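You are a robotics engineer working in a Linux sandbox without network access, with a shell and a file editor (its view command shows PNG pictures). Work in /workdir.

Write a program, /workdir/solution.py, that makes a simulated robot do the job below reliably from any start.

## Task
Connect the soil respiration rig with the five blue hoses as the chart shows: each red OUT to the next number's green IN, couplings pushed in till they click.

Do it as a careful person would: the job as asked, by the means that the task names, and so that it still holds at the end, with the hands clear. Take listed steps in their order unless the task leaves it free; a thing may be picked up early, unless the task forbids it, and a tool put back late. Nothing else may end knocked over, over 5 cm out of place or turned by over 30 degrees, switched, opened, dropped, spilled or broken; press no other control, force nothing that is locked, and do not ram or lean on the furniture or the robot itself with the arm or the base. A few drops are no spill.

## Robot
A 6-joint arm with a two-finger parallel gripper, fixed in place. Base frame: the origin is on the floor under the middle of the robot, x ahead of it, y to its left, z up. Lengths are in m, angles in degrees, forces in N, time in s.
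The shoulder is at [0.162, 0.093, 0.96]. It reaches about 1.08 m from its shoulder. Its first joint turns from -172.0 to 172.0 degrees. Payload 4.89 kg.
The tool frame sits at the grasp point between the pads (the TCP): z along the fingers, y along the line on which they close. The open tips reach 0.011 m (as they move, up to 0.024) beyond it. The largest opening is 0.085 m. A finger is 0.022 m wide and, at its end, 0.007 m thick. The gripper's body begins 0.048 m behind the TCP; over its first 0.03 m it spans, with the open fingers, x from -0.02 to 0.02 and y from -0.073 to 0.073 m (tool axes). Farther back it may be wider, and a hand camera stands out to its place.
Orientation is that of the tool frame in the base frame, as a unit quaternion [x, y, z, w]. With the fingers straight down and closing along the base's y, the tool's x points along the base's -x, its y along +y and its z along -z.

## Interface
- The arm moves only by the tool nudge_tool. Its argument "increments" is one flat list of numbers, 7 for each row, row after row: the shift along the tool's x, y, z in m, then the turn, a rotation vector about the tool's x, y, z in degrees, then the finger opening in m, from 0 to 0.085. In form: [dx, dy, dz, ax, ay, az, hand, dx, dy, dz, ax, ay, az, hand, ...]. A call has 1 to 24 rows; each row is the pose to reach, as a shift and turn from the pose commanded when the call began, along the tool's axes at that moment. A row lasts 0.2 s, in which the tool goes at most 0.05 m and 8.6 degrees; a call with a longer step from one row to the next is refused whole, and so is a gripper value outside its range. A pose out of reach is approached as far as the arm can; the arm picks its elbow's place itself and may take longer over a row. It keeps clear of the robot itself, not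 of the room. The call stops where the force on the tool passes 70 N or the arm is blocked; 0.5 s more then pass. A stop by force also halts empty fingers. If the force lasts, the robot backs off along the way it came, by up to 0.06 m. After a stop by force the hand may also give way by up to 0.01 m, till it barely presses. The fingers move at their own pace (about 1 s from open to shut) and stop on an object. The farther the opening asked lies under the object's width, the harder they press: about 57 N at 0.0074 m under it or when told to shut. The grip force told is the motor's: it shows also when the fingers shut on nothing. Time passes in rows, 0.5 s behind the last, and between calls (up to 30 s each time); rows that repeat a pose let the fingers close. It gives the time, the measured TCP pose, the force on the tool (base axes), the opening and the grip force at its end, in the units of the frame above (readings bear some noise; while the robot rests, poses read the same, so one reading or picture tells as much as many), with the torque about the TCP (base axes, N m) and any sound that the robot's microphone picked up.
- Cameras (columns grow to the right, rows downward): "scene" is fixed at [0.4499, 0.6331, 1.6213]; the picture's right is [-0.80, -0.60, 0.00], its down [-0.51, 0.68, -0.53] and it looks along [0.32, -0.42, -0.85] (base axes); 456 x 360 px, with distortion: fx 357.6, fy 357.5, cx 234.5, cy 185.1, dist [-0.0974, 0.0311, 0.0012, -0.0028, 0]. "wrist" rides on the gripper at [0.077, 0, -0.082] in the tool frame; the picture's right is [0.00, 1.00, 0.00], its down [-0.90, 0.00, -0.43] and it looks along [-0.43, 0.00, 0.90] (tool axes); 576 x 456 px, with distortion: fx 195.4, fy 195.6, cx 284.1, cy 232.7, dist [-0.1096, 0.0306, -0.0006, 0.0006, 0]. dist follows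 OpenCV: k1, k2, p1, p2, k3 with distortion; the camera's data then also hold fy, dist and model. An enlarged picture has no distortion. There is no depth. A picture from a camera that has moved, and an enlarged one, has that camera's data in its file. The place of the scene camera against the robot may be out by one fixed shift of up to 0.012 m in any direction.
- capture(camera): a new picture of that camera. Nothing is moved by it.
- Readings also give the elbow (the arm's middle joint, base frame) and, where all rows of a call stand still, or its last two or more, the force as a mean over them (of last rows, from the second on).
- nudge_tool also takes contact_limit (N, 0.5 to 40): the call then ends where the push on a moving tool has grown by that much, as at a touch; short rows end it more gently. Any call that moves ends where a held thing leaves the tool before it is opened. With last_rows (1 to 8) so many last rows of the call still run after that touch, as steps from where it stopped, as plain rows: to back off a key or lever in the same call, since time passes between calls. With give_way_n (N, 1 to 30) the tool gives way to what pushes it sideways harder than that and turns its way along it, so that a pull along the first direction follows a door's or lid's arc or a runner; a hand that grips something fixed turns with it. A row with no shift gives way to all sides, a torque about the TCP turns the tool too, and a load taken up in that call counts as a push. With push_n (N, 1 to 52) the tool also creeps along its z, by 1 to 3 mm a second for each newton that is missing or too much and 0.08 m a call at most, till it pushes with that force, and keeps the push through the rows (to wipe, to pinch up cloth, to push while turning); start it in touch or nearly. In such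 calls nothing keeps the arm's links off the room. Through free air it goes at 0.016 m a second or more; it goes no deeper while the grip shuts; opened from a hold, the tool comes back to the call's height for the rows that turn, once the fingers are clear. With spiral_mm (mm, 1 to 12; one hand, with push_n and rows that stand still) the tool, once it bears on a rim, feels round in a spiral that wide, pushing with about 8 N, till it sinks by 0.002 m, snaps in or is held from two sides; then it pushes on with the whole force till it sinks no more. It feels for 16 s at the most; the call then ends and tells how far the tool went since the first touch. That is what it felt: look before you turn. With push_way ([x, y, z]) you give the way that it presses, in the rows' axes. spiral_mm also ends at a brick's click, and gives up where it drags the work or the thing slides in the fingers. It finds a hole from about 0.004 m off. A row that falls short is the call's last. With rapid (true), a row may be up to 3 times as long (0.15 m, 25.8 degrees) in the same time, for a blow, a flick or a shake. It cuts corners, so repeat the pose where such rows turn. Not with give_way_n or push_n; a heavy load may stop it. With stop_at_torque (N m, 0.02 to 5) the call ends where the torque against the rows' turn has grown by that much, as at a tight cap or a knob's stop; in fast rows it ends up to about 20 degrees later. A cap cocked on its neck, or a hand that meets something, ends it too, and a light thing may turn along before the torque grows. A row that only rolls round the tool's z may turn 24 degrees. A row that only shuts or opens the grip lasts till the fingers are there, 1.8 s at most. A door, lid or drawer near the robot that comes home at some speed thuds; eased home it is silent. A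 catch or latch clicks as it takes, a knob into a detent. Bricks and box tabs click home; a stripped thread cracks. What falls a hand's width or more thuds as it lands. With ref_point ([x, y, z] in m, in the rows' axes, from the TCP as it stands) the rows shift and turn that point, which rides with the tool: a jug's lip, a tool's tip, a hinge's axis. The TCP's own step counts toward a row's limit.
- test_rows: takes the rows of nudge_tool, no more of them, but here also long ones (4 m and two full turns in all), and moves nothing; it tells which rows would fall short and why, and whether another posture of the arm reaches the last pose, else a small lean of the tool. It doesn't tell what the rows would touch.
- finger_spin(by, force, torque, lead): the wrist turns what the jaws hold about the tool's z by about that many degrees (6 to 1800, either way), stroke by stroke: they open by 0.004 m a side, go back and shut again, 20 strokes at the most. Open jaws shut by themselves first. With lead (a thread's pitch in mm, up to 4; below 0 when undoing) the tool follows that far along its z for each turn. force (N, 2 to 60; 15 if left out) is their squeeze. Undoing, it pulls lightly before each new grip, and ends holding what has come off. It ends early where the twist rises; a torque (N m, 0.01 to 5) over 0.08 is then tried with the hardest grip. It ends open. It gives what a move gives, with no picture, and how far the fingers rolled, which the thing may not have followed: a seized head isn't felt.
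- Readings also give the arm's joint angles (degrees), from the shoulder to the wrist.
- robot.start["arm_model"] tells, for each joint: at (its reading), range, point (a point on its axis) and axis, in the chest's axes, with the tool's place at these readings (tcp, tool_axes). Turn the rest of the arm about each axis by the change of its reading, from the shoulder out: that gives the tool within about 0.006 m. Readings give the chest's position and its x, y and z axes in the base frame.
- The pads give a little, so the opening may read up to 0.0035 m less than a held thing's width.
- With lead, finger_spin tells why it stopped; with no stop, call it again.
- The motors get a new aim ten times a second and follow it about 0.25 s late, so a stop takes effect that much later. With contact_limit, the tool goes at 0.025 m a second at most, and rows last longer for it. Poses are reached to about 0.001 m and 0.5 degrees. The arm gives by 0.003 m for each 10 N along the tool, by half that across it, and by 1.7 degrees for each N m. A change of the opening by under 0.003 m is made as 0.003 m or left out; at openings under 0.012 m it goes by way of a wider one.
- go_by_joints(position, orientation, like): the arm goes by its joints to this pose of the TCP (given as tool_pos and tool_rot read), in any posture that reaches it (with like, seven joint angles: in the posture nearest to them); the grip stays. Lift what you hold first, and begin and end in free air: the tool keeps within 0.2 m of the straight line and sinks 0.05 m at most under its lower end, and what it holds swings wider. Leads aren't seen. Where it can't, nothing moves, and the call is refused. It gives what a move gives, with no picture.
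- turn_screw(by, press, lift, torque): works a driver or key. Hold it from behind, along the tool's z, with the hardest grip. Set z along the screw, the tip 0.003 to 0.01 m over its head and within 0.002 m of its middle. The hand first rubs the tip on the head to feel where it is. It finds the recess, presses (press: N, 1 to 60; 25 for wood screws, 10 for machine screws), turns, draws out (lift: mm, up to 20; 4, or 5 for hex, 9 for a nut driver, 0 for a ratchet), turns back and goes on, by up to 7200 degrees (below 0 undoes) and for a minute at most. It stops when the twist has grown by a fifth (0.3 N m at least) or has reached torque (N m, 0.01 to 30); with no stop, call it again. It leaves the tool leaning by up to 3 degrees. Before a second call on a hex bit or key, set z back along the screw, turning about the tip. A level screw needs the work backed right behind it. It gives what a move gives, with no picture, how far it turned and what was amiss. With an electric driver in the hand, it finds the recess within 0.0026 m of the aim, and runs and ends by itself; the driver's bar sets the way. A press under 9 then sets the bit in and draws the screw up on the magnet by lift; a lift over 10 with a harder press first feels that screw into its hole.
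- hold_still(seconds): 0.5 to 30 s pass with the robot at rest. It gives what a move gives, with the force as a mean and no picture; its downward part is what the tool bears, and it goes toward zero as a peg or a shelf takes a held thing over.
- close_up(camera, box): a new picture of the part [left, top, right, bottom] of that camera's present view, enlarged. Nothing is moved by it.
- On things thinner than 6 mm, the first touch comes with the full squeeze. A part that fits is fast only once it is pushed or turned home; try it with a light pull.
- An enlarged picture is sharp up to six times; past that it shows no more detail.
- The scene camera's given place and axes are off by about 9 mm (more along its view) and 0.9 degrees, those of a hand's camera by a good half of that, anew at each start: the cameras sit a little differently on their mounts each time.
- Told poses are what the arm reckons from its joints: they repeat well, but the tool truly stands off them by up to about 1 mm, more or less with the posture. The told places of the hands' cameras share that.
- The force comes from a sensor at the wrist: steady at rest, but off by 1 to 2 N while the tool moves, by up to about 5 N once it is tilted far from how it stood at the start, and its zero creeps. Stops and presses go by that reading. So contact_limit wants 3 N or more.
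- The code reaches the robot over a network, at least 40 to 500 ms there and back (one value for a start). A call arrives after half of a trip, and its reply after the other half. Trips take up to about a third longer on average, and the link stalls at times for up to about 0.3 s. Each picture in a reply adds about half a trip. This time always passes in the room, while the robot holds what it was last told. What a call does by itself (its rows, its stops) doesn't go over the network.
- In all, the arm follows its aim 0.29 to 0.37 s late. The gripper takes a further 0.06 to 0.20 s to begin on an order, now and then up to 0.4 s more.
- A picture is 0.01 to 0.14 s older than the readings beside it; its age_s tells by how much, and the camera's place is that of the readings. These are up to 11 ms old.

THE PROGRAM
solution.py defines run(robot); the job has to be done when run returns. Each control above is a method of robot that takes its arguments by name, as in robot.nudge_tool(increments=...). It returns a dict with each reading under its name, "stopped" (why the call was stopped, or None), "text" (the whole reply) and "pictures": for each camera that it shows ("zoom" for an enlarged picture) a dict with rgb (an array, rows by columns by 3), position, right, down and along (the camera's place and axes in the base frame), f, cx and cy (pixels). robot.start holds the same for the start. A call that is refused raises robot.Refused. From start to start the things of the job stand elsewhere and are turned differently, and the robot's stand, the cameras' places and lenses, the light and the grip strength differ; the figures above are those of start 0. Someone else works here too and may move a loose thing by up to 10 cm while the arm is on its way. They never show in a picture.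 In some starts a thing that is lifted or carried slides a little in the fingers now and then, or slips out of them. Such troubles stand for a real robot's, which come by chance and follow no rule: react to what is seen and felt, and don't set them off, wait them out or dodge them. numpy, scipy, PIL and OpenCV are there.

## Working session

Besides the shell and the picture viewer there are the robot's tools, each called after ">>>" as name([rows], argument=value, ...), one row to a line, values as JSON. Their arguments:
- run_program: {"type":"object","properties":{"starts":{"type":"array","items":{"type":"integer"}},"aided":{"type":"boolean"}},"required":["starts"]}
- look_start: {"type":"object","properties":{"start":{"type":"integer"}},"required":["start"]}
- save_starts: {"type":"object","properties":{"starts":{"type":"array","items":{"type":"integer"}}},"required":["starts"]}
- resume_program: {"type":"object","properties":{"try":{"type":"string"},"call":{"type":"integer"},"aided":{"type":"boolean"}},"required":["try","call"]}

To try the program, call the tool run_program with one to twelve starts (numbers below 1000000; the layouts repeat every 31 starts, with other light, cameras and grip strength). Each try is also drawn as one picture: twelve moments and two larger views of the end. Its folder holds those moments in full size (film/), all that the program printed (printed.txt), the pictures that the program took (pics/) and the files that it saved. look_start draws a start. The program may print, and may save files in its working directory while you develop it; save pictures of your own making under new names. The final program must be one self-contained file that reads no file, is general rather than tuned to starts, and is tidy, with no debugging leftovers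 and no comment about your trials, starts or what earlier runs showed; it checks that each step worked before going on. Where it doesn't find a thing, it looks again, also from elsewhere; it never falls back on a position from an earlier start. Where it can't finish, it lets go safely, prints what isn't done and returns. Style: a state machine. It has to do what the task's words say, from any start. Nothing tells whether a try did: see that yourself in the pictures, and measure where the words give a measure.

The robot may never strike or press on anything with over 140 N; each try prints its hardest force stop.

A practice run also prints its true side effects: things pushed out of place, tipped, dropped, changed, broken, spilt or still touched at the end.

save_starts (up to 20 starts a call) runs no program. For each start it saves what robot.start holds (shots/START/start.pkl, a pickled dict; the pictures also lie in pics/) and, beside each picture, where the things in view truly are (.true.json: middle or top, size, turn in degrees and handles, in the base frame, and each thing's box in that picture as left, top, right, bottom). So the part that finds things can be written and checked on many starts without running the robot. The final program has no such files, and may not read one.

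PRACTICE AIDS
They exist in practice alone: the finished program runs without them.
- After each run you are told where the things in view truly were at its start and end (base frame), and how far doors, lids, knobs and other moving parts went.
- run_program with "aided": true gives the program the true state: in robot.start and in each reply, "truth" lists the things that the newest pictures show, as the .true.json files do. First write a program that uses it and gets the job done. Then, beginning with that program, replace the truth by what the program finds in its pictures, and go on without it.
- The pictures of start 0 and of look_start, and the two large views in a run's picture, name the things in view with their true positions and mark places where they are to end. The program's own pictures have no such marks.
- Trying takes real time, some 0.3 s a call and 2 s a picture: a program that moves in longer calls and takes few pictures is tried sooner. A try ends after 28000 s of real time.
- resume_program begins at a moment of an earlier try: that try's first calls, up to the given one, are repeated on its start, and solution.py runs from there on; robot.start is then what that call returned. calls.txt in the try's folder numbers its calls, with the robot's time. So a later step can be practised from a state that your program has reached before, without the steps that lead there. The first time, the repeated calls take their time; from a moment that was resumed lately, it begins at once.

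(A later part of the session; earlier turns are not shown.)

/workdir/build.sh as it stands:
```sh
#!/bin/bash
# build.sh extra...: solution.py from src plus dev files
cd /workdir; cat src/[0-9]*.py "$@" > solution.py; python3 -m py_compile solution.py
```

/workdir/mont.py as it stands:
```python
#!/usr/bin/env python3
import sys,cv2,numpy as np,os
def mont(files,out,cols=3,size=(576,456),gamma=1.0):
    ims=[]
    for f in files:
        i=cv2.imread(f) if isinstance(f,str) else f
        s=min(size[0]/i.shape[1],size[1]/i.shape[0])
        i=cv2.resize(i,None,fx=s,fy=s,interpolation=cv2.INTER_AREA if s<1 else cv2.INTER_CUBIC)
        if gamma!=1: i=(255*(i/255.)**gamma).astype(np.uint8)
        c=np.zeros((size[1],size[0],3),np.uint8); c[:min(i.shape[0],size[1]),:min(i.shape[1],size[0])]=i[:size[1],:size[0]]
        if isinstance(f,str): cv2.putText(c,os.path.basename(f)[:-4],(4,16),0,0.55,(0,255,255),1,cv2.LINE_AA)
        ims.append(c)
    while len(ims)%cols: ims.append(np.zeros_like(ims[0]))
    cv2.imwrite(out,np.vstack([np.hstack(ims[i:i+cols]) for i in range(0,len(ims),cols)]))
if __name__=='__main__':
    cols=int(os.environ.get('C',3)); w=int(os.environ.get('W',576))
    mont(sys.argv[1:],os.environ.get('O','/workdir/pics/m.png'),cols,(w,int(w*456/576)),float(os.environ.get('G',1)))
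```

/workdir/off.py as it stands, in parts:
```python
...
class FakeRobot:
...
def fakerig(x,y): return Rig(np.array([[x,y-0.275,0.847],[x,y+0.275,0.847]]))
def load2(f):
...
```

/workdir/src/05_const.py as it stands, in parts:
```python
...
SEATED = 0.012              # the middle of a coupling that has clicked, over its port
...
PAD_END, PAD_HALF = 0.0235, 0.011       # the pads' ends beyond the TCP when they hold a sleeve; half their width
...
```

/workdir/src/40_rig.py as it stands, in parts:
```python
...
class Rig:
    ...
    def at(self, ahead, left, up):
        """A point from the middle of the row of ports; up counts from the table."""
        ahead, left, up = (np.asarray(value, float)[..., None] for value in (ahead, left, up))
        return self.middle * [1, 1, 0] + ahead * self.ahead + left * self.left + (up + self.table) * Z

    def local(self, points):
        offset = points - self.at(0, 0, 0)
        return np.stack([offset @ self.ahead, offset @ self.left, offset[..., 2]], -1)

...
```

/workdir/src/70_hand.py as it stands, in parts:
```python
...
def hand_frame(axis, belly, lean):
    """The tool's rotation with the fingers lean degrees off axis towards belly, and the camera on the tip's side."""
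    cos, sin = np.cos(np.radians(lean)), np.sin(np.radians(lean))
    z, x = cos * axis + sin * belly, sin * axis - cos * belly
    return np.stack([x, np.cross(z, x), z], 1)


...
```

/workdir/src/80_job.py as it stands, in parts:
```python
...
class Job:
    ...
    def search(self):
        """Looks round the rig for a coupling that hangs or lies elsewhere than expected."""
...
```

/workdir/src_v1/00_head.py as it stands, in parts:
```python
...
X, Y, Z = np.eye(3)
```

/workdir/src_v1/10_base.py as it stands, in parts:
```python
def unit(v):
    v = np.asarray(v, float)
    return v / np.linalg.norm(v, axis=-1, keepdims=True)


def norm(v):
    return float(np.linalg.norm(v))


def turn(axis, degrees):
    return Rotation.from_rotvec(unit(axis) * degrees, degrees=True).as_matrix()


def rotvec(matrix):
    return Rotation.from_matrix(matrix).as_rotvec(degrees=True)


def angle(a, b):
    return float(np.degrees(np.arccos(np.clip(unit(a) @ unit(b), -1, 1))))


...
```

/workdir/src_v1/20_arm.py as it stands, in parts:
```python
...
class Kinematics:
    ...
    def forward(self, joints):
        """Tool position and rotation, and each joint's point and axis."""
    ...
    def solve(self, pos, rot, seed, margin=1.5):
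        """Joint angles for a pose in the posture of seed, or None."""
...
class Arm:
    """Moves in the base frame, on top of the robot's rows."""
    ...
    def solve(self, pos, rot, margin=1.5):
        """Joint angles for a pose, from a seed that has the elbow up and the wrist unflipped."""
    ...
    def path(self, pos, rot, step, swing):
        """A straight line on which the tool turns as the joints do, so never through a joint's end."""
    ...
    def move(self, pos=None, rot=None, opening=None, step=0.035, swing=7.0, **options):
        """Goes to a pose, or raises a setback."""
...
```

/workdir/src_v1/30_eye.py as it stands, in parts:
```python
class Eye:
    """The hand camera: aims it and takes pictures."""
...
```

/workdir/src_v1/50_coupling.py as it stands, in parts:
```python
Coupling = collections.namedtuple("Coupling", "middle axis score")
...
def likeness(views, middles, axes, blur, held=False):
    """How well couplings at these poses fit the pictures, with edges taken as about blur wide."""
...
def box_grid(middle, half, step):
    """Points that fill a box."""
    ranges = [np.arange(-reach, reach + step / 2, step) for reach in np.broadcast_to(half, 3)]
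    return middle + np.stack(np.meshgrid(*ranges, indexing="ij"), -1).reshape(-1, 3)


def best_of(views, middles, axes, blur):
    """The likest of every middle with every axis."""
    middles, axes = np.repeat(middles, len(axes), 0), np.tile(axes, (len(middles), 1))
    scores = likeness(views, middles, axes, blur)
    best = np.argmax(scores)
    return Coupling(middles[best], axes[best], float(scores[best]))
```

```bash
cd /workdir && cat > t4.py <<'E'
from off import *
def fit(view,pos,rot,lean,lying):
    ax=turn(Y,lean)@Z
    m=np.array([0,0,PAD_END])+0.002*ax if lying else np.array([0,0,PAD_END-0.004])+0.004*ax
    middle,axis=pos+rot@m,rot@ax; side=rot[:,1]
    pivot=middle-0.007*axis
    G=np.array(list(itertools.product(np.arange(-0.005,0.0051,0.00025),np.arange(-0.002,0.0021,0.00025),range(-24,25,3))))
    axes=Rotation.from_rotvec(G[:,2:]*side,degrees=True).apply(axis)
    mids=pivot+(0.007+G[:,:1])*axes+G[:,1:2]*side
    out=[]
    for blur,held in ((0.0004,True),(0.0008,False)):
        sc=likeness([view],mids,axes,blur,held)
        b=np.argmax(sc); z=G[:,2]==0
        out.append('along %.1f side %.1f tilt %3d sc %.2f gain %.3f'%(G[b,0]*1000,G[b,1]*1000,G[b,2],sc[b],sc[b]-sc[z].max()))
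    return out,m,ax
for s in (10,3,6,17):
    L=load2(f'runs/021_start{s}/d.pkl')
    H=[l for l in L if l['kind']=='held']
    last=-100
    for l in H:
        c=Coupling(*l['found']); R=l['rot']
        T=[t for t in l['truth'] if t['name']=='hose coupling']; t=min(T,key=lambda t:norm(t['centre']-c.middle))
        hl=angle(R[:,2],-Z)
        if l['n']-last>12: lean=round(hl/10+0.5)*10-5 
        last=l['n']
        out,m,ax=fit(l['views'][0],l['pos'],R,lean,lean>50)
        d=R.T@(t['centre']-l['pos'])-m
        print(s,l['n'],'lean %d hand %.0f tilt %d'%(lean,hl,t['tilt']),'true along %.1f depth %.1f'%(d@ax*1000,d@np.cross(ax,Y)*1000),'|',' | '.join(out))
E
python3 t4.py
```

```text
10 66 lean 55 hand 55 tilt 2 true along -0.1 depth 0.2 | along 0.0 side -0.5 tilt   3 sc 0.57 gain 0.007 | along -0.2 side -0.2 tilt  -3 sc 0.57 gain 0.016
10 74 lean 55 hand 53 tilt 1 true along -0.2 depth 0.1 | along 0.0 side -1.2 tilt   0 sc 0.46 gain 0.000 | along 0.0 side -1.0 tilt  -3 sc 0.51 gain 0.002
10 118 lean 45 hand 45 tilt 1 true along -0.2 depth 0.0 | along 0.3 side -0.5 tilt  -3 sc 0.47 gain 0.011 | along 0.3 side -1.0 tilt   3 sc 0.39 gain 0.008
10 171 lean 65 hand 65 tilt 1 true along 0.1 depth -1.3 | along 0.3 side -0.8 tilt  -3 sc 0.49 gain 0.054 | along 0.5 side -0.2 tilt  -3 sc 0.56 gain 0.032
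10 178 lean 65 hand 61 tilt 3 true along -0.0 depth -0.6 | along 0.0 side -1.0 tilt  -3 sc 0.50 gain 0.076 | along 0.3 side -1.0 tilt  -3 sc 0.59 gain 0.038
10 226 lean 45 hand 45 tilt 2 true along -1.1 depth 0.4 | along -1.5 side -0.8 tilt  -6 sc 0.49 gain 0.055 | along -1.2 side -1.5 tilt   6 sc 0.45 gain 0.016
10 279 lean 55 hand 55 tilt 2 true along -0.7 depth -0.5 | along -0.5 side -0.5 tilt   0 sc 0.54 gain 0.000 | along -0.7 side -0.2 tilt  -6 sc 0.54 gain 0.019
10 287 lean 55 hand 54 tilt 0 true along -0.4 depth -0.5 | along -0.5 side 0.0 tilt   0 sc 0.45 gain 0.000 | along -0.7 side 0.7 tilt  -6 sc 0.51 gain 0.019
10 329 lean 45 hand 45 tilt 0 true along -1.1 depth -2.3 | along -0.2 side -0.8 tilt   3 sc 0.58 gain 0.014 | along 0.0 side -1.2 tilt  12 sc 0.50 gain 0.008
10 384 lean 55 hand 55 tilt 1 true along -1.5 depth -1.1 | along -1.0 side -0.5 tilt   0 sc 0.51 gain 0.000 | along -1.2 side 0.0 tilt  -6 sc 0.54 gain 0.011
10 392 lean 55 hand 51 tilt 4 true along -2.0 depth -0.7 | along -1.2 side -0.8 tilt  -3 sc 0.50 gain 0.020 | along -1.2 side -0.8 tilt  -6 sc 0.57 gain 0.003
10 431 lean 45 hand 45 tilt 4 true along 0.1 depth -0.5 | along 0.0 side -0.5 tilt  -6 sc 0.49 gain 0.061 | along 0.3 side -1.0 tilt  -9 sc 0.33 gain 0.022
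10 432 lean 45 hand 45 tilt 4 true along 0.1 depth -0.5 | along 0.0 side -0.5 tilt  -3 sc 0.47 gain 0.031 | along 0.3 side -1.2 tilt   6 sc 0.36 gain 0.021
10 463 lean 45 hand 45 tilt 4 true along -1.0 depth -1.8 | along -0.2 side -0.5 tilt  -3 sc 0.47 gain 0.012 | along 0.0 side -1.5 tilt  -6 sc 0.35 gain 0.011
10 464 lean 45 hand 45 tilt 4 true along -1.0 depth -1.8 | along -0.2 side -0.8 tilt   0 sc 0.45 gain 0.000 | along 0.0 side -1.8 tilt  -3 sc 0.36 gain 0.018
10 522 lean 55 hand 55 tilt 1 true along -0.1 depth 0.4 | along 0.0 side -0.8 tilt   0 sc 0.57 gain 0.000 | along 0.5 side -1.0 tilt   6 sc 0.58 gain 0.002
10 530 lean 55 hand 55 tilt 1 true along 0.5 depth 0.6 | along 0.3 side 0.3 tilt   0 sc 0.48 gain 0.000 | along 0.3 side 0.3 tilt  -3 sc 0.53 gain 0.010
10 574 lean 45 hand 45 tilt 2 true along -0.4 depth -0.6 | along 0.0 side -0.5 tilt  -3 sc 0.58 gain 0.004 | along 0.3 side -1.0 tilt   9 sc 0.49 gain 0.036
3 66 lean 55 hand 55 tilt 2 true along 0.8 depth -1.1 | along 0.3 side 1.5 tilt  -6 sc 0.57 gain 0.016 | along 0.3 side 1.3 tilt  -9 sc 0.64 gain 0.019
3 74 lean 55 hand 54 tilt 1 true along 1.6 depth -0.2 | along 0.8 side 1.5 tilt   0 sc 0.44 gain 0.000 | along 0.8 side 1.3 tilt  -3 sc 0.53 gain 0.010
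3 118 lean 45 hand 45 tilt 2 true along 1.0 depth -0.2 | along 0.5 side 1.3 tilt   0 sc 0.56 gain 0.000 | along 0.8 side 1.0 tilt  -3 sc 0.44 gain 0.008
3 176 lean 55 hand 55 tilt 1 true along 1.3 depth -1.3 | along 0.3 side 1.7 tilt  -3 sc 0.52 gain 0.009 | along 0.3 side 1.5 tilt  -6 sc 0.58 gain 0.016
3 184 lean 55 hand 55 tilt 1 true along 1.1 depth -0.5 | along -0.2 side 0.5 tilt  -6 sc 0.40 gain 0.033 | along -0.2 side 0.5 tilt  -6 sc 0.57 gain 0.022
3 227 lean 45 hand 45 tilt 2 true along 0.4 depth -0.1 | along 0.0 side 1.5 tilt   0 sc 0.56 gain 0.000 | along 0.3 side 1.3 tilt -12 sc 0.50 gain 0.048
3 284 lean 65 hand 65 tilt 4 true along 0.5 depth -0.3 | along 0.0 side 1.5 tilt   9 sc 0.43 gain 0.066 | along 0.3 side 1.3 tilt   3 sc 0.55 gain 0.002
3 291 lean 65 hand 74 tilt 4 true along 1.2 depth -0.1 | along 0.8 side 1.3 tilt   9 sc 0.43 gain 0.087 | along 1.3 side 1.3 tilt   3 sc 0.48 gain 0.004
3 375 lean 45 hand 44 tilt 3 true along 0.1 depth -0.3 | along -0.5 side 1.3 tilt  -3 sc 0.54 gain 0.027 | along -0.5 side 1.0 tilt -12 sc 0.42 gain 0.039
3 437 lean 55 hand 55 tilt 0 true along 0.7 depth -1.1 | along -0.5 side 1.3 tilt   0 sc 0.56 gain 0.000 | along -0.2 side 1.0 tilt   0 sc 0.59 gain 0.000
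3 445 lean 55 hand 56 tilt 1 true along 0.7 depth -0.2 | along -0.5 side 1.0 tilt  -3 sc 0.44 gain 0.020 | along -0.2 side 1.0 tilt   0 sc 0.56 gain 0.000
3 485 lean 45 hand 46 tilt 3 true along 1.2 depth 1.0 | along 0.0 side 1.5 tilt  -6 sc 0.47 gain 0.027 | along 0.3 side 1.3 tilt -12 sc 0.44 gain 0.067
3 542 lean 45 hand 45 tilt 3 true along 0.5 depth 1.8 | along -0.7 side 1.3 tilt  -9 sc 0.43 gain 0.045 | along -0.7 side 1.0 tilt -15 sc 0.40 gain 0.065
3 624 lean 45 hand 45 tilt 3 true along 1.3 depth 1.4 | along -0.2 side 1.3 tilt  -6 sc 0.46 gain 0.033 | along 0.0 side 1.3 tilt -12 sc 0.39 gain 0.049
3 684 lean 65 hand 65 tilt 0 true along 0.6 depth 0.2 | along -0.7 side 1.7 tilt  -6 sc 0.36 gain 0.079 | along -0.2 side 1.5 tilt  -6 sc 0.46 gain 0.042
3 691 lean 65 hand 60 tilt 5 true along 0.8 depth -0.1 | along -0.2 side 1.3 tilt   3 sc 0.36 gain 0.030 | along -0.2 side 1.0 tilt  -6 sc 0.52 gain 0.028
3 748 lean 45 hand 45 tilt 2 true along 1.0 depth 0.8 | along -0.7 side 1.3 tilt  -6 sc 0.44 gain 0.004 | along -0.2 side 0.7 tilt   9 sc 0.43 gain 0.037
6 66 lean 65 hand 64 tilt 1 true along 1.3 depth -0.5 | along -1.0 side -0.2 tilt  -6 sc 0.38 gain 0.021 | along -0.7 side -0.8 tilt  -6 sc 0.56 gain 0.037
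6 73 lean 65 hand 59 tilt 5 true along 1.1 depth -0.8 | along -0.7 side -1.2 tilt  -6 sc 0.35 gain 0.048 | along -0.5 side -1.2 tilt  -9 sc 0.55 gain 0.062
6 125 lean 45 hand 45 tilt 2 true along 0.5 depth 0.6 | along -0.7 side -1.0 tilt  -3 sc 0.51 gain 0.002 | along -0.5 side -1.2 tilt   6 sc 0.52 gain 0.018
6 176 lean 65 hand 65 tilt 1 true along 0.4 depth 0.1 | along -0.7 side -0.8 tilt   3 sc 0.38 gain 0.004 | along -0.7 side -0.8 tilt  -6 sc 0.51 gain 0.002
6 183 lean 65 hand 58 tilt 6 true along 0.9 depth -0.0 | along -0.5 side 0.3 tilt   0 sc 0.35 gain 0.000 | along -0.5 side 0.0 tilt  -6 sc 0.54 gain 0.002
6 250 lean 55 hand 55 tilt 1 true along 1.1 depth -1.1 | along 0.3 side -0.2 tilt  -3 sc 0.51 gain 0.014 | along 0.3 side -0.8 tilt  -3 sc 0.55 gain 0.002
6 258 lean 55 hand 49 tilt 6 true along 1.2 depth -0.7 | along 0.0 side -0.5 tilt  -6 sc 0.43 gain 0.034 | along 0.3 side -0.5 tilt  -6 sc 0.56 gain 0.018
6 302 lean 65 hand 65 tilt 1 true along 0.2 depth -1.4 | along -2.0 side -1.0 tilt   3 sc 0.43 gain 0.017 | along -2.0 side -1.2 tilt   0 sc 0.56 gain 0.000
6 309 lean 65 hand 58 tilt 6 true along 0.1 depth -1.0 | along -2.0 side -0.8 tilt   0 sc 0.35 gain 0.000 | along -1.7 side -0.8 tilt  -3 sc 0.52 gain 0.004
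6 395 lean 65 hand 65 tilt 1 true along 2.4 depth -0.9 | along -0.2 side -0.5 tilt  -6 sc 0.52 gain 0.060 | along 0.0 side -0.8 tilt  -6 sc 0.61 gain 0.053
6 402 lean 65 hand 59 tilt 5 true along 1.8 depth -1.0 | along 0.0 side 0.0 tilt  -6 sc 0.38 gain 0.037 | along 0.3 side -0.2 tilt  -3 sc 0.54 gain 0.020
6 447 lean 65 hand 65 tilt 1 true along 0.3 depth -0.7 | along -1.7 side -0.5 tilt   0 sc 0.47 gain 0.000 | along -1.5 side -0.8 tilt  -3 sc 0.55 gain 0.004
6 454 lean 65 hand 59 tilt 5 true along 0.1 depth 0.0 | along -1.5 side 0.3 tilt   0 sc 0.38 gain 0.000 | along -1.2 side 0.0 tilt  -3 sc 0.55 gain 0.007
6 506 lean 45 hand 45 tilt 3 true along 0.8 depth 0.6 | along -0.5 side -0.8 tilt  -6 sc 0.45 gain 0.041 | along -0.7 side -1.2 tilt -12 sc 0.42 gain 0.057
6 562 lean 65 hand 65 tilt 9 true along 1.9 depth 0.7 | along 1.0 side -0.2 tilt   9 sc 0.44 gain 0.115 | along 1.0 side -1.0 tilt   6 sc 0.48 gain 0.036
6 569 lean 65 hand 73 tilt 1 true along 1.9 depth 0.7 | along 1.3 side -0.8 tilt  15 sc 0.36 gain 0.087 | along 1.8 side -1.0 tilt   0 sc 0.47 gain 0.000
17 66 lean 55 hand 55 tilt 3 true along -1.8 depth -1.5 | along -1.2 side -1.5 tilt   0 sc 0.56 gain 0.000 | along -1.2 side -1.5 tilt   0 sc 0.64 gain 0.000
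17 74 lean 55 hand 55 tilt 3 true along -2.1 depth -1.7 | along -1.7 side -0.5 tilt   0 sc 0.39 gain 0.000 | along -1.7 side -0.5 tilt   0 sc 0.51 gain 0.000
17 120 lean 45 hand 45 tilt 1 true along 0.1 depth -1.0 | along 0.5 side -1.5 tilt   0 sc 0.53 gain 0.000 | along 0.5 side -1.8 tilt   0 sc 0.51 gain 0.000
17 172 lean 55 hand 54 tilt 3 true along 0.2 depth -0.5 | along 0.3 side -1.5 tilt   0 sc 0.54 gain 0.000 | along 0.3 side -1.2 tilt   0 sc 0.64 gain 0.000
17 179 lean 55 hand 57 tilt 1 true along 0.1 depth -0.5 | along 0.3 side -1.0 tilt   0 sc 0.47 gain 0.000 | along 0.5 side -1.0 tilt   0 sc 0.60 gain 0.000
17 222 lean 45 hand 45 tilt 2 true along -0.5 depth 0.4 | along 0.3 side -1.2 tilt   3 sc 0.48 gain 0.001 | along 0.3 side -1.2 tilt  -9 sc 0.51 gain 0.024
17 273 lean 55 hand 55 tilt 2 true along 0.1 depth -0.6 | along 0.5 side -1.2 tilt   3 sc 0.58 gain 0.008 | along 0.5 side -1.2 tilt   0 sc 0.63 gain 0.000
17 281 lean 55 hand 57 tilt 0 true along 0.4 depth -1.0 | along 0.5 side -1.0 tilt   0 sc 0.35 gain 0.000 | along 0.8 side -1.0 tilt   0 sc 0.56 gain 0.000
17 325 lean 45 hand 45 tilt 3 true along -0.8 depth 0.6 | along 0.0 side -1.5 tilt  -3 sc 0.46 gain 0.017 | along 0.0 side -1.2 tilt   0 sc 0.39 gain 0.000
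17 378 lean 55 hand 56 tilt 1 true along -0.2 depth 0.1 | along -0.2 side -1.2 tilt  -3 sc 0.61 gain 0.015 | along -0.2 side -1.2 tilt  -3 sc 0.62 gain 0.006
17 386 lean 55 hand 54 tilt 1 true along -1.0 depth -0.7 | along -0.2 side -1.0 tilt   0 sc 0.45 gain 0.000 | along -0.5 side -0.8 tilt  -6 sc 0.56 gain 0.009
17 429 lean 45 hand 45 tilt 2 true along -0.6 depth -0.1 | along 0.3 side -1.2 tilt   0 sc 0.51 gain 0.000 | along 0.5 side -1.5 tilt   0 sc 0.50 gain 0.000
17 484 lean 55 hand 55 tilt 5 true along -0.1 depth -0.9 | along 0.5 side -1.8 tilt   3 sc 0.51 gain 0.035 | along 0.8 side -1.8 tilt   3 sc 0.61 gain 0.003
17 492 lean 55 hand 57 tilt 3 true along 0.1 depth -0.8 | along 0.5 side -1.0 tilt   3 sc 0.43 gain 0.010 | along 0.8 side -0.8 tilt   3 sc 0.61 gain 0.008
17 533 lean 45 hand 45 tilt 3 true along -2.1 depth 0.4 | along -1.0 side -1.2 tilt  -3 sc 0.48 gain 0.002 | along -1.0 side -1.2 tilt  -3 sc 0.45 gain 0.002
```

```bash
cd /workdir && sed -n '586,600p' runs/021_start6/calls.txt; ls runs/021_start6 runs/021_start6/film; python3 - <<'E'
from off import *
L=load2('runs/021_start6/d.pkl')
l=[l for l in L if l['kind']=='rise'][-1]; v=l['views'][0]
r=FakeRobot(6); arm=Arm(r); eye=Eye(r,arm); arm.floor=0.74
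rot=v.told_rot@eye.axes.T; pos=v.told_pos-rot@eye.place
print(pos,rot, arm.solve(pos,rot,0.5), arm.kinematics.low, arm.kinematics.high)
rig=fakerig(0.81,0.3); a,l_,u=rig.local(pos); print(a,l_,u)
p=rig.at(-0.16,l_,0.18); print(p,arm.solve(p,rot,0.5))
E
```

```text
586 1085.4 s nudge_tool
587 1086.8 s nudge_tool
588 1088.2 s nudge_tool
589 1089.8 s nudge_tool
590 1092.0 s nudge_tool
591 1092.3 s close_up
592 1094.5 s nudge_tool
593 1095.8 s hold_still
594 1097.0 s nudge_tool
595 1098.3 s hold_still
596 1099.5 s nudge_tool
597 1100.9 s hold_still
598 1102.1 s nudge_tool
599 1103.4 s hold_still
600 1104.6 s nudge_tool
runs/021_start6:
calls.txt
d.pkl
film
film.png
log.txt
pics
printed.txt
solution.py

runs/021_start6/film:
00_0s.png
01_42s.png
02_86s.png
03_124s.png
04_183s.png
05_255s.png
06_330s.png
07_460s.png
08_662s.png
09_832s.png
10_981s.png
11_1141s.png
[0.7323 0.2979 0.8926] [[-0.2038  0.7049  0.6794]
 [ 0.2087  0.7093 -0.6733]
 [-0.9565  0.0046 -0.2917]] [ 30.9494  54.8748  86.0427 179.9481 157.9501  49.0991] [-170.  -95.    2.  -66. -170. -175.] [170. 112. 164. 273. 170. 175.]
-0.0777324778740126 -0.0021391517021113193 0.1526073559127583
[0.65   0.2979 0.92  ] [ 34.9396  45.0235  99.8049 175.2542 160.2315  58.3069]
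```

View /workdir/runs/021_start6/film.png

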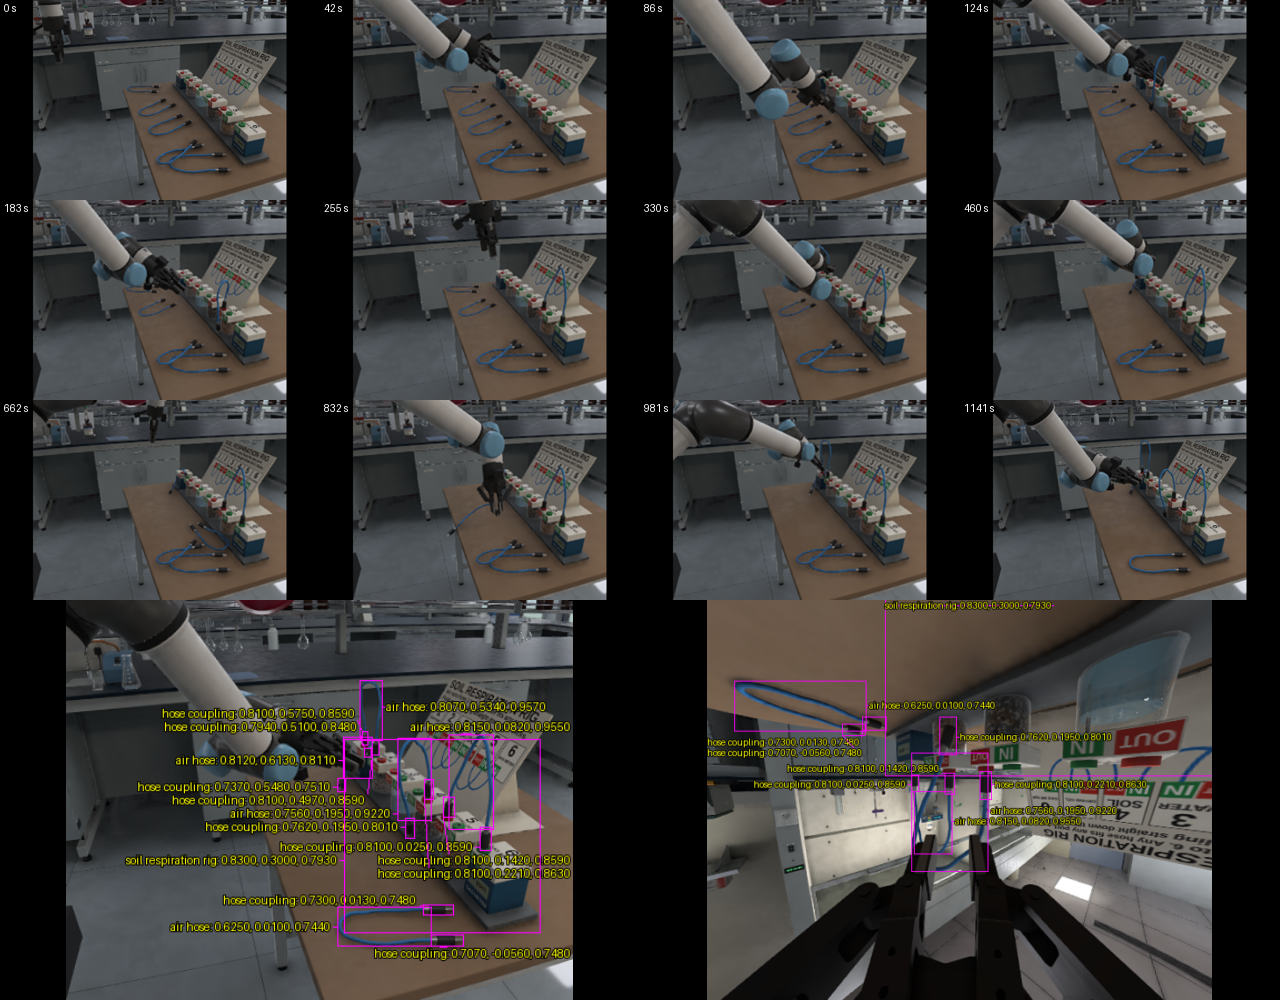

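```bash
cd /workdir && cat > exp2.py <<'E'

np.set_printoptions(precision=3,suppress=True,linewidth=200)
def run(robot):
    arm=Arm(robot); arm.floor=0.74
    pos=np.array([0.7323,0.2979,0.8926]); rot=Rotation.from_matrix([[-0.2038,0.7049,0.6794],[0.2087,0.7093,-0.6733],[-0.9565,0.0046,-0.2917]]).as_matrix()
    def test(p,r):
        poses=arm.path(p,r,0.025,7)[:24]
        rows=[np.r_[arm.rot.T@(a-arm.pos),rotvec(arm.rot.T@b),0.023] for a,b in poses]
        return robot.test_rows(increments=np.concatenate(rows).tolist())['text'][:500]
    arm.move(pos+[0,0,0.15],hand_frame(-Z,turn(Z,-20)@X,40),0.023)
    arm.move(pos,hand_frame(-Z,turn(Z,-20)@X,55))
    arm.move(pos,rot); print(arm.joints)
    p=np.array([0.65,0.2979,0.92])
    print(test(p,rot))
    r=arm.rows(arm.path(p,rot,0.025,7)); print(r['text'][:900]); print(arm.pos,arm.joints)
E
./build.sh exp2.py
```

```text
(no output)
```

>>> run_program(starts=[6], aided=true)

```text
start 6: the program ran to its end; ended at 10 s after 5 calls; force stops 0; side effects: none; picture: runs/023_start6/film.png
truly, at the start (base frame, m): air hose middle [0.583, 0.662, 0.744]; hose coupling middle [0.687, 0.654, 0.748], turned -115.0 degrees; hose coupling middle [0.658, 0.588, 0.748], turned -114.0 degrees; air hose middle [0.595, 0.396, 0.744]; hose coupling middle [0.67, 0.469, 0.748], turned -66.0 degrees; hose coupling middle [0.7, 0.403, 0.748], turned -66.0 degrees; air hose middle [0.607, 0.235, 0.744]; hose coupling middle [0.693, 0.294, 0.748], turned -75.0 degrees; hose coupling middle [0.709, 0.234, 0.748], turned -69.0 degrees; air hose middle [0.591, 0.059, 0.75]; hose coupling middle [0.676, 0.1, 0.749], turned 131.0 degrees; hose coupling middle [0.683, 0.075, 0.749], turned 84.0 degrees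; air hose middle [0.625, 0.01, 0.744]; hose coupling middle [0.73, 0.013, 0.748], turned -108.0 degrees; hose coupling middle [0.707, -0.056, 0.748], turned -108.0 degrees
truly, at the end (base frame, m): air hose middle [0.583, 0.662, 0.744]; hose coupling middle [0.687, 0.654, 0.748], turned -115.0 degrees; hose coupling middle [0.658, 0.588, 0.748], turned -114.0 degrees; air hose middle [0.595, 0.396, 0.744]; hose coupling middle [0.67, 0.469, 0.748], turned -66.0 degrees; hose coupling middle [0.7, 0.403, 0.748], turned -66.0 degrees; air hose middle [0.607, 0.235, 0.744]; hose coupling middle [0.693, 0.294, 0.748], turned -75.0 degrees; hose coupling middle [0.709, 0.234, 0.748], turned -69.0 degrees; air hose middle [0.591, 0.059, 0.75]; hose coupling middle [0.676, 0.1, 0.749], turned 131.0 degrees; hose coupling middle [0.683, 0.075, 0.749], turned 84.0 degrees; air hose middle [0.625, 0.01, 0.744]; hose coupling middle [0.73, 0.013, 0.748], turned -108.0 degrees; hose coupling middle [0.707, -0.056, 0.748], turned -108.0 degrees; soil respiration rig middle [0.83, 0.3, 0.793], turned -90.0 degrees
[ 30.9  54.9  86.1 180.6 157.7  48.4]
would fall short: row 4 (row 4: the arm would meet the robot's body; short by 0.023 m and 0.0 degrees; no clear posture reaches the last pose from here; it does with the tool turned by [-3.0, 3.0, -14.0] degrees about the base axes)
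time_s: 10.1
tool_pos: [0.6733, 0.2983, 0.9117]
tool_rot: [0.308, 0.742, -0.226, 0.551]
contact_force: [-3.0, 0.6, -0.9]
ft_torque: [-0.07, -0.14, 0.2]
finger_gap: 0.0232
grasp_force: 0.1
joint angles: [33.8, 47.9, 0.0, 96.1, 176.8, 159.7, 55.7]
elbow: [0.3179, 0.1811, 1.2448]
out of reach, approached as far as the arm can: row 4 (row 4: the arm would meet the robot's body; short by 0.024 m and 0.0 degrees)
joints allow a turn about the tool's z of: [120.0, -140.0]
chest position: [-0.0, 0.0001, 0.9601]
chest axes: [[1.0, 0.0, 0.0], [0.0, 1.0, 0.0], [0.0, 0.0, 1.0]]
[0.673 0.298 0.912] [ 33.8  47.9  96.1 176.8 159.7  55.7]
```

```bash
cd /workdir && cat > exp3.py <<'E'

import re
def run(robot):
    arm=Arm(robot); K=arm.kinematics
    for lo,j5s in (('hi',np.arange(128,169,2.5)),('lo',np.arange(56,11,-2.75))):
        print(lo,'j6:',list(range(-150,151,50)))
        for j4 in range(60,241,20):
            out=[]
            for j6 in range(-150,151,50):
                g=np.array([0,15,95,j4,j5s[0],j6],float)
                J=[arm.joints+s*(g-arm.joints) for s in np.linspace(0,1,8)[1:]]+[np.r_[g[:4],a,j6] for a in j5s]
                rows=[]
                for j in J:
                    p,r=K.forward(j)[:2]; rows.append(np.r_[arm.rot.T@(p-arm.pos),rotvec(arm.rot.T@r),0.085])
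                try: t=robot.test_rows(increments=np.concatenate(rows).tolist())['text']
                except robot.Refused as e: out.append(' ref'); continue
                m=re.search(r'row (\d+): the arm would meet',t)
                out.append('%4d'%J[int(m.group(1))-1][4] if m and int(m.group(1))>7 else '   !' if m else '   ?' if 'would fall short' in t else '   -')
            print('%4d |'%j4,''.join(out))
E
./build.sh exp3.py
```

```text
(no output)
```

>>> run_program(starts=[6], aided=true)

```text
start 6: the program ran to its end; ended at 49 s after 140 calls; force stops 0; side effects: none; picture: runs/024_start6/film.png
truly, at the start (base frame, m): air hose middle [0.583, 0.662, 0.744]; hose coupling middle [0.687, 0.654, 0.748], turned -115.0 degrees; hose coupling middle [0.658, 0.588, 0.748], turned -114.0 degrees; air hose middle [0.595, 0.396, 0.744]; hose coupling middle [0.67, 0.469, 0.748], turned -66.0 degrees; hose coupling middle [0.7, 0.403, 0.748], turned -66.0 degrees; air hose middle [0.607, 0.235, 0.744]; hose coupling middle [0.693, 0.294, 0.748], turned -75.0 degrees; hose coupling middle [0.709, 0.234, 0.748], turned -69.0 degrees; air hose middle [0.591, 0.059, 0.75]; hose coupling middle [0.676, 0.1, 0.749], turned 131.0 degrees; hose coupling middle [0.683, 0.075, 0.749], turned 84.0 degrees; air hose middle [0.625, 0.01, 0.744]; hose coupling middle [0.73, 0.013, 0.748], turned -108.0 degrees; hose coupling middle [0.707, -0.056, 0.748], turned -108.0 degrees
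truly, at the end (base frame, m): air hose middle [0.583, 0.662, 0.744]; hose coupling middle [0.687, 0.654, 0.748], turned -115.0 degrees; hose coupling middle [0.658, 0.588, 0.748], turned -114.0 degrees; air hose middle [0.595, 0.396, 0.744]; hose coupling middle [0.67, 0.469, 0.748], turned -66.0 degrees; hose coupling middle [0.7, 0.403, 0.748], turned -66.0 degrees; air hose middle [0.607, 0.235, 0.744]; hose coupling middle [0.693, 0.294, 0.748], turned -75.0 degrees; hose coupling middle [0.709, 0.234, 0.748], turned -69.0 degrees; air hose middle [0.591, 0.059, 0.75]; hose coupling middle [0.676, 0.1, 0.749], turned 131.0 degrees; hose coupling middle [0.683, 0.075, 0.749], turned 84.0 degrees; air hose middle [0.625, 0.01, 0.744]; hose coupling middle [0.73, 0.013, 0.748], turned -108.0 degrees; hose coupling middle [0.707, -0.056, 0.748], turned -108.0 degrees
hi j6: [-150, -100, -50, 0, 50, 100, 150]
  60 |    ? 155   -   - 153 160   -
  80 |  153 153   -   - 150 160   -
 100 |  150 150   -   - 148 158   -
 120 |  150 150   -   - 148 158   -
 140 |  153 150   -   - 148 155   -
 160 |  158 150   -   - 148 155 150
 180 |    - 150   -   - 150 158   ?
 200 |  160 153   -   - 150 158   ?
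 220 |  155 155   - 163 153   ?   ?
 240 |  150 155   - 153 150   ?   ?
lo j6: [-150, -100, -50, 0, 50, 100, 150]
  60 |    -   -   -   -   -   -   ?
  80 |    -   -   -   -   -   -   -
 100 |    -   -   -   -   -   -   -
 120 |    -   -   -   -   -   -   -
 140 |    -   -   -   -   -   -   -
 160 |    ?   -   -   -   -   -   -
 180 |    ?   -   -   -   -   -   -
 200 |    ?   -   -   -   -   -   -
 220 |    ?   ?   -   -   -   -   -
 240 |    ?   ?   -   -   -   -   -
```

```bash
cd /workdir && sed -i 's/arm=Arm(robot); K=arm.kinematics/arm=Arm(robot); K=arm.kinematics; arm.grip(0.023)/; s/,0.085\])/,0.023])/; s/(("hi".*//; s/,(.lo.,np.arange(56,11,-2.75)))/,)/; s/range(-150,151,50)/range(-120,121,20)/g; s/range(60,241,20)/range(100,221,20)/' exp3.py && ./build.sh exp3.py && grep -n "for lo" exp3.py
```

```text
5:    for lo,j5s in (('hi',np.arange(128,169,2.5)),):
```

>>> run_program(starts=[6], aided=true)

```text
start 6: the program ran to its end; ended at 34 s after 92 calls; force stops 0; side effects: none; picture: runs/025_start6/film.png
truly, at the start (base frame, m): air hose middle [0.583, 0.662, 0.744]; hose coupling middle [0.687, 0.654, 0.748], turned -115.0 degrees; hose coupling middle [0.658, 0.588, 0.748], turned -114.0 degrees; air hose middle [0.595, 0.396, 0.744]; hose coupling middle [0.67, 0.469, 0.748], turned -66.0 degrees; hose coupling middle [0.7, 0.403, 0.748], turned -66.0 degrees; air hose middle [0.607, 0.235, 0.744]; hose coupling middle [0.693, 0.294, 0.748], turned -75.0 degrees; hose coupling middle [0.709, 0.234, 0.748], turned -69.0 degrees; air hose middle [0.591, 0.059, 0.75]; hose coupling middle [0.676, 0.1, 0.749], turned 131.0 degrees; hose coupling middle [0.683, 0.075, 0.749], turned 84.0 degrees; air hose middle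 [0.625, 0.01, 0.744]; hose coupling middle [0.73, 0.013, 0.748], turned -108.0 degrees; hose coupling middle [0.707, -0.056, 0.748], turned -108.0 degrees
truly, at the end (base frame, m): air hose middle [0.583, 0.662, 0.744]; hose coupling middle [0.687, 0.654, 0.748], turned -115.0 degrees; hose coupling middle [0.658, 0.588, 0.748], turned -114.0 degrees; air hose middle [0.595, 0.396, 0.744]; hose coupling middle [0.67, 0.469, 0.748], turned -66.0 degrees; hose coupling middle [0.7, 0.403, 0.748], turned -66.0 degrees; air hose middle [0.607, 0.235, 0.744]; hose coupling middle [0.693, 0.294, 0.748], turned -75.0 degrees; hose coupling middle [0.709, 0.234, 0.748], turned -69.0 degrees; air hose middle [0.591, 0.059, 0.75]; hose coupling middle [0.676, 0.1, 0.749], turned 131.0 degrees; hose coupling middle [0.683, 0.075, 0.749], turned 84.0 degrees; air hose middle [0.625, 0.01, 0.744]; hose coupling middle [0.73, 0.013, 0.748], turned -108.0 degrees; hose coupling middle [0.707, -0.056, 0.748], turned -108.0 degrees
hi j6: [-120, -100, -80, -60, -40, -20, 0, 20, 40, 60, 80, 100, 120]
 100 |  160 160 165   -   -   -   -   - 163 160 160 165   -
 120 |  160 158 165   -   -   -   -   -   - 160 160 165   -
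 140 |  158 158 163   -   -   -   -   -   - 158 158 163   -
 160 |  160 160 163   -   -   -   -   -   - 160 160 165   -
 180 |  163 163 165   -   -   -   -   -   - 160 163 165   -
 200 |  165 165 168   -   -   -   -   - 168 165 165 168   ?
 220 |  163 165   -   -   -   -   - 165 163 163 165   ?   ?
```

```bash
cd /workdir && cat > t5.py <<'E'
from off import *
for s in (10,3,6,17):
    L=load2(f'runs/021_start{s}/d.pkl'); out=[]
    for l in L:
        if l['kind']!='rise': continue
        view=l['views'][0]; seat=l['port']+SEATED*Z
        side = unit(np.cross(Z, seat - view.pos))
        shifts = box_grid(0.005 * Z, [0.002, 0, 0.009], 0.00025) @ np.array([side, Z, Z])
        seen = best_of([view], seat + shifts, -Z[None], 0.0006)
        T=[t for t in l['truth'] if t['name']=='hose coupling' and norm((t['centre']-l['port'])[:2])<0.004]
        out.append('%.2f/%.1f%s'%(seen.score,(seen.middle[2]-seat[2])*1000,'' if T and T[0]['centre'][2]<0.8605 else '(up %.3f)'%T[0]['centre'][2] if T else '(NONE)'))
    print(s,' '.join(out))
E
python3 t5.py
```

```text
10 0.41/-0.2 0.43/0.0 0.45/0.2 0.37/-0.5 0.41/0.0 0.38/0.0 0.44/-0.5 0.38/-0.2 0.45/-0.2 0.45/0.0 0.42/0.0 0.43/0.0 0.36/0.0 0.42/-0.5 0.38/0.0 0.39/-0.2 0.37/0.0 0.40/-0.2 0.43/0.0 0.36/0.0
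3 0.39/-0.2 0.45/0.0 0.38/0.2 0.43/0.2 0.52/3.5(up 0.863) 0.40/0.0 0.42/0.2 0.38/0.8 -0.19/4.2(NONE) -0.15/11.5(NONE) -0.18/12.5(NONE) 0.11/2.2(NONE) 0.14/-1.0(NONE) -0.17/11.5(NONE) -0.15/7.2(NONE) -0.18/12.5(NONE) 0.11/-1.5(NONE) 0.15/-1.0(NONE) 0.44/0.0 0.40/0.5 0.36/0.0 0.13/-1.0(NONE) 0.40/0.0 0.34/0.0 0.36/0.2 0.39/0.0 0.37/0.8 0.40/0.0 0.46/0.0 0.39/0.0
6 0.38/0.8 0.47/0.2 -0.15/7.0(NONE) -0.08/1.8(NONE) -0.39/12.2(NONE) -0.21/13.8(NONE) -0.19/7.2(NONE) -0.31/12.8(NONE) 0.47/0.2 0.28/0.0 0.56/5.0(up 0.863)
17 0.39/0.0 0.47/-0.5 0.42/-0.5 0.43/0.2 0.39/-0.2 0.42/-0.2 0.49/-0.2 0.41/-0.2 0.46/-0.2 0.39/-0.2 0.37/0.0 0.46/-0.2 0.45/-0.2 0.43/0.0 0.39/-0.2 0.45/-0.2 0.43/0.2 0.43/0.0 0.42/0.0 0.29/0.0
```

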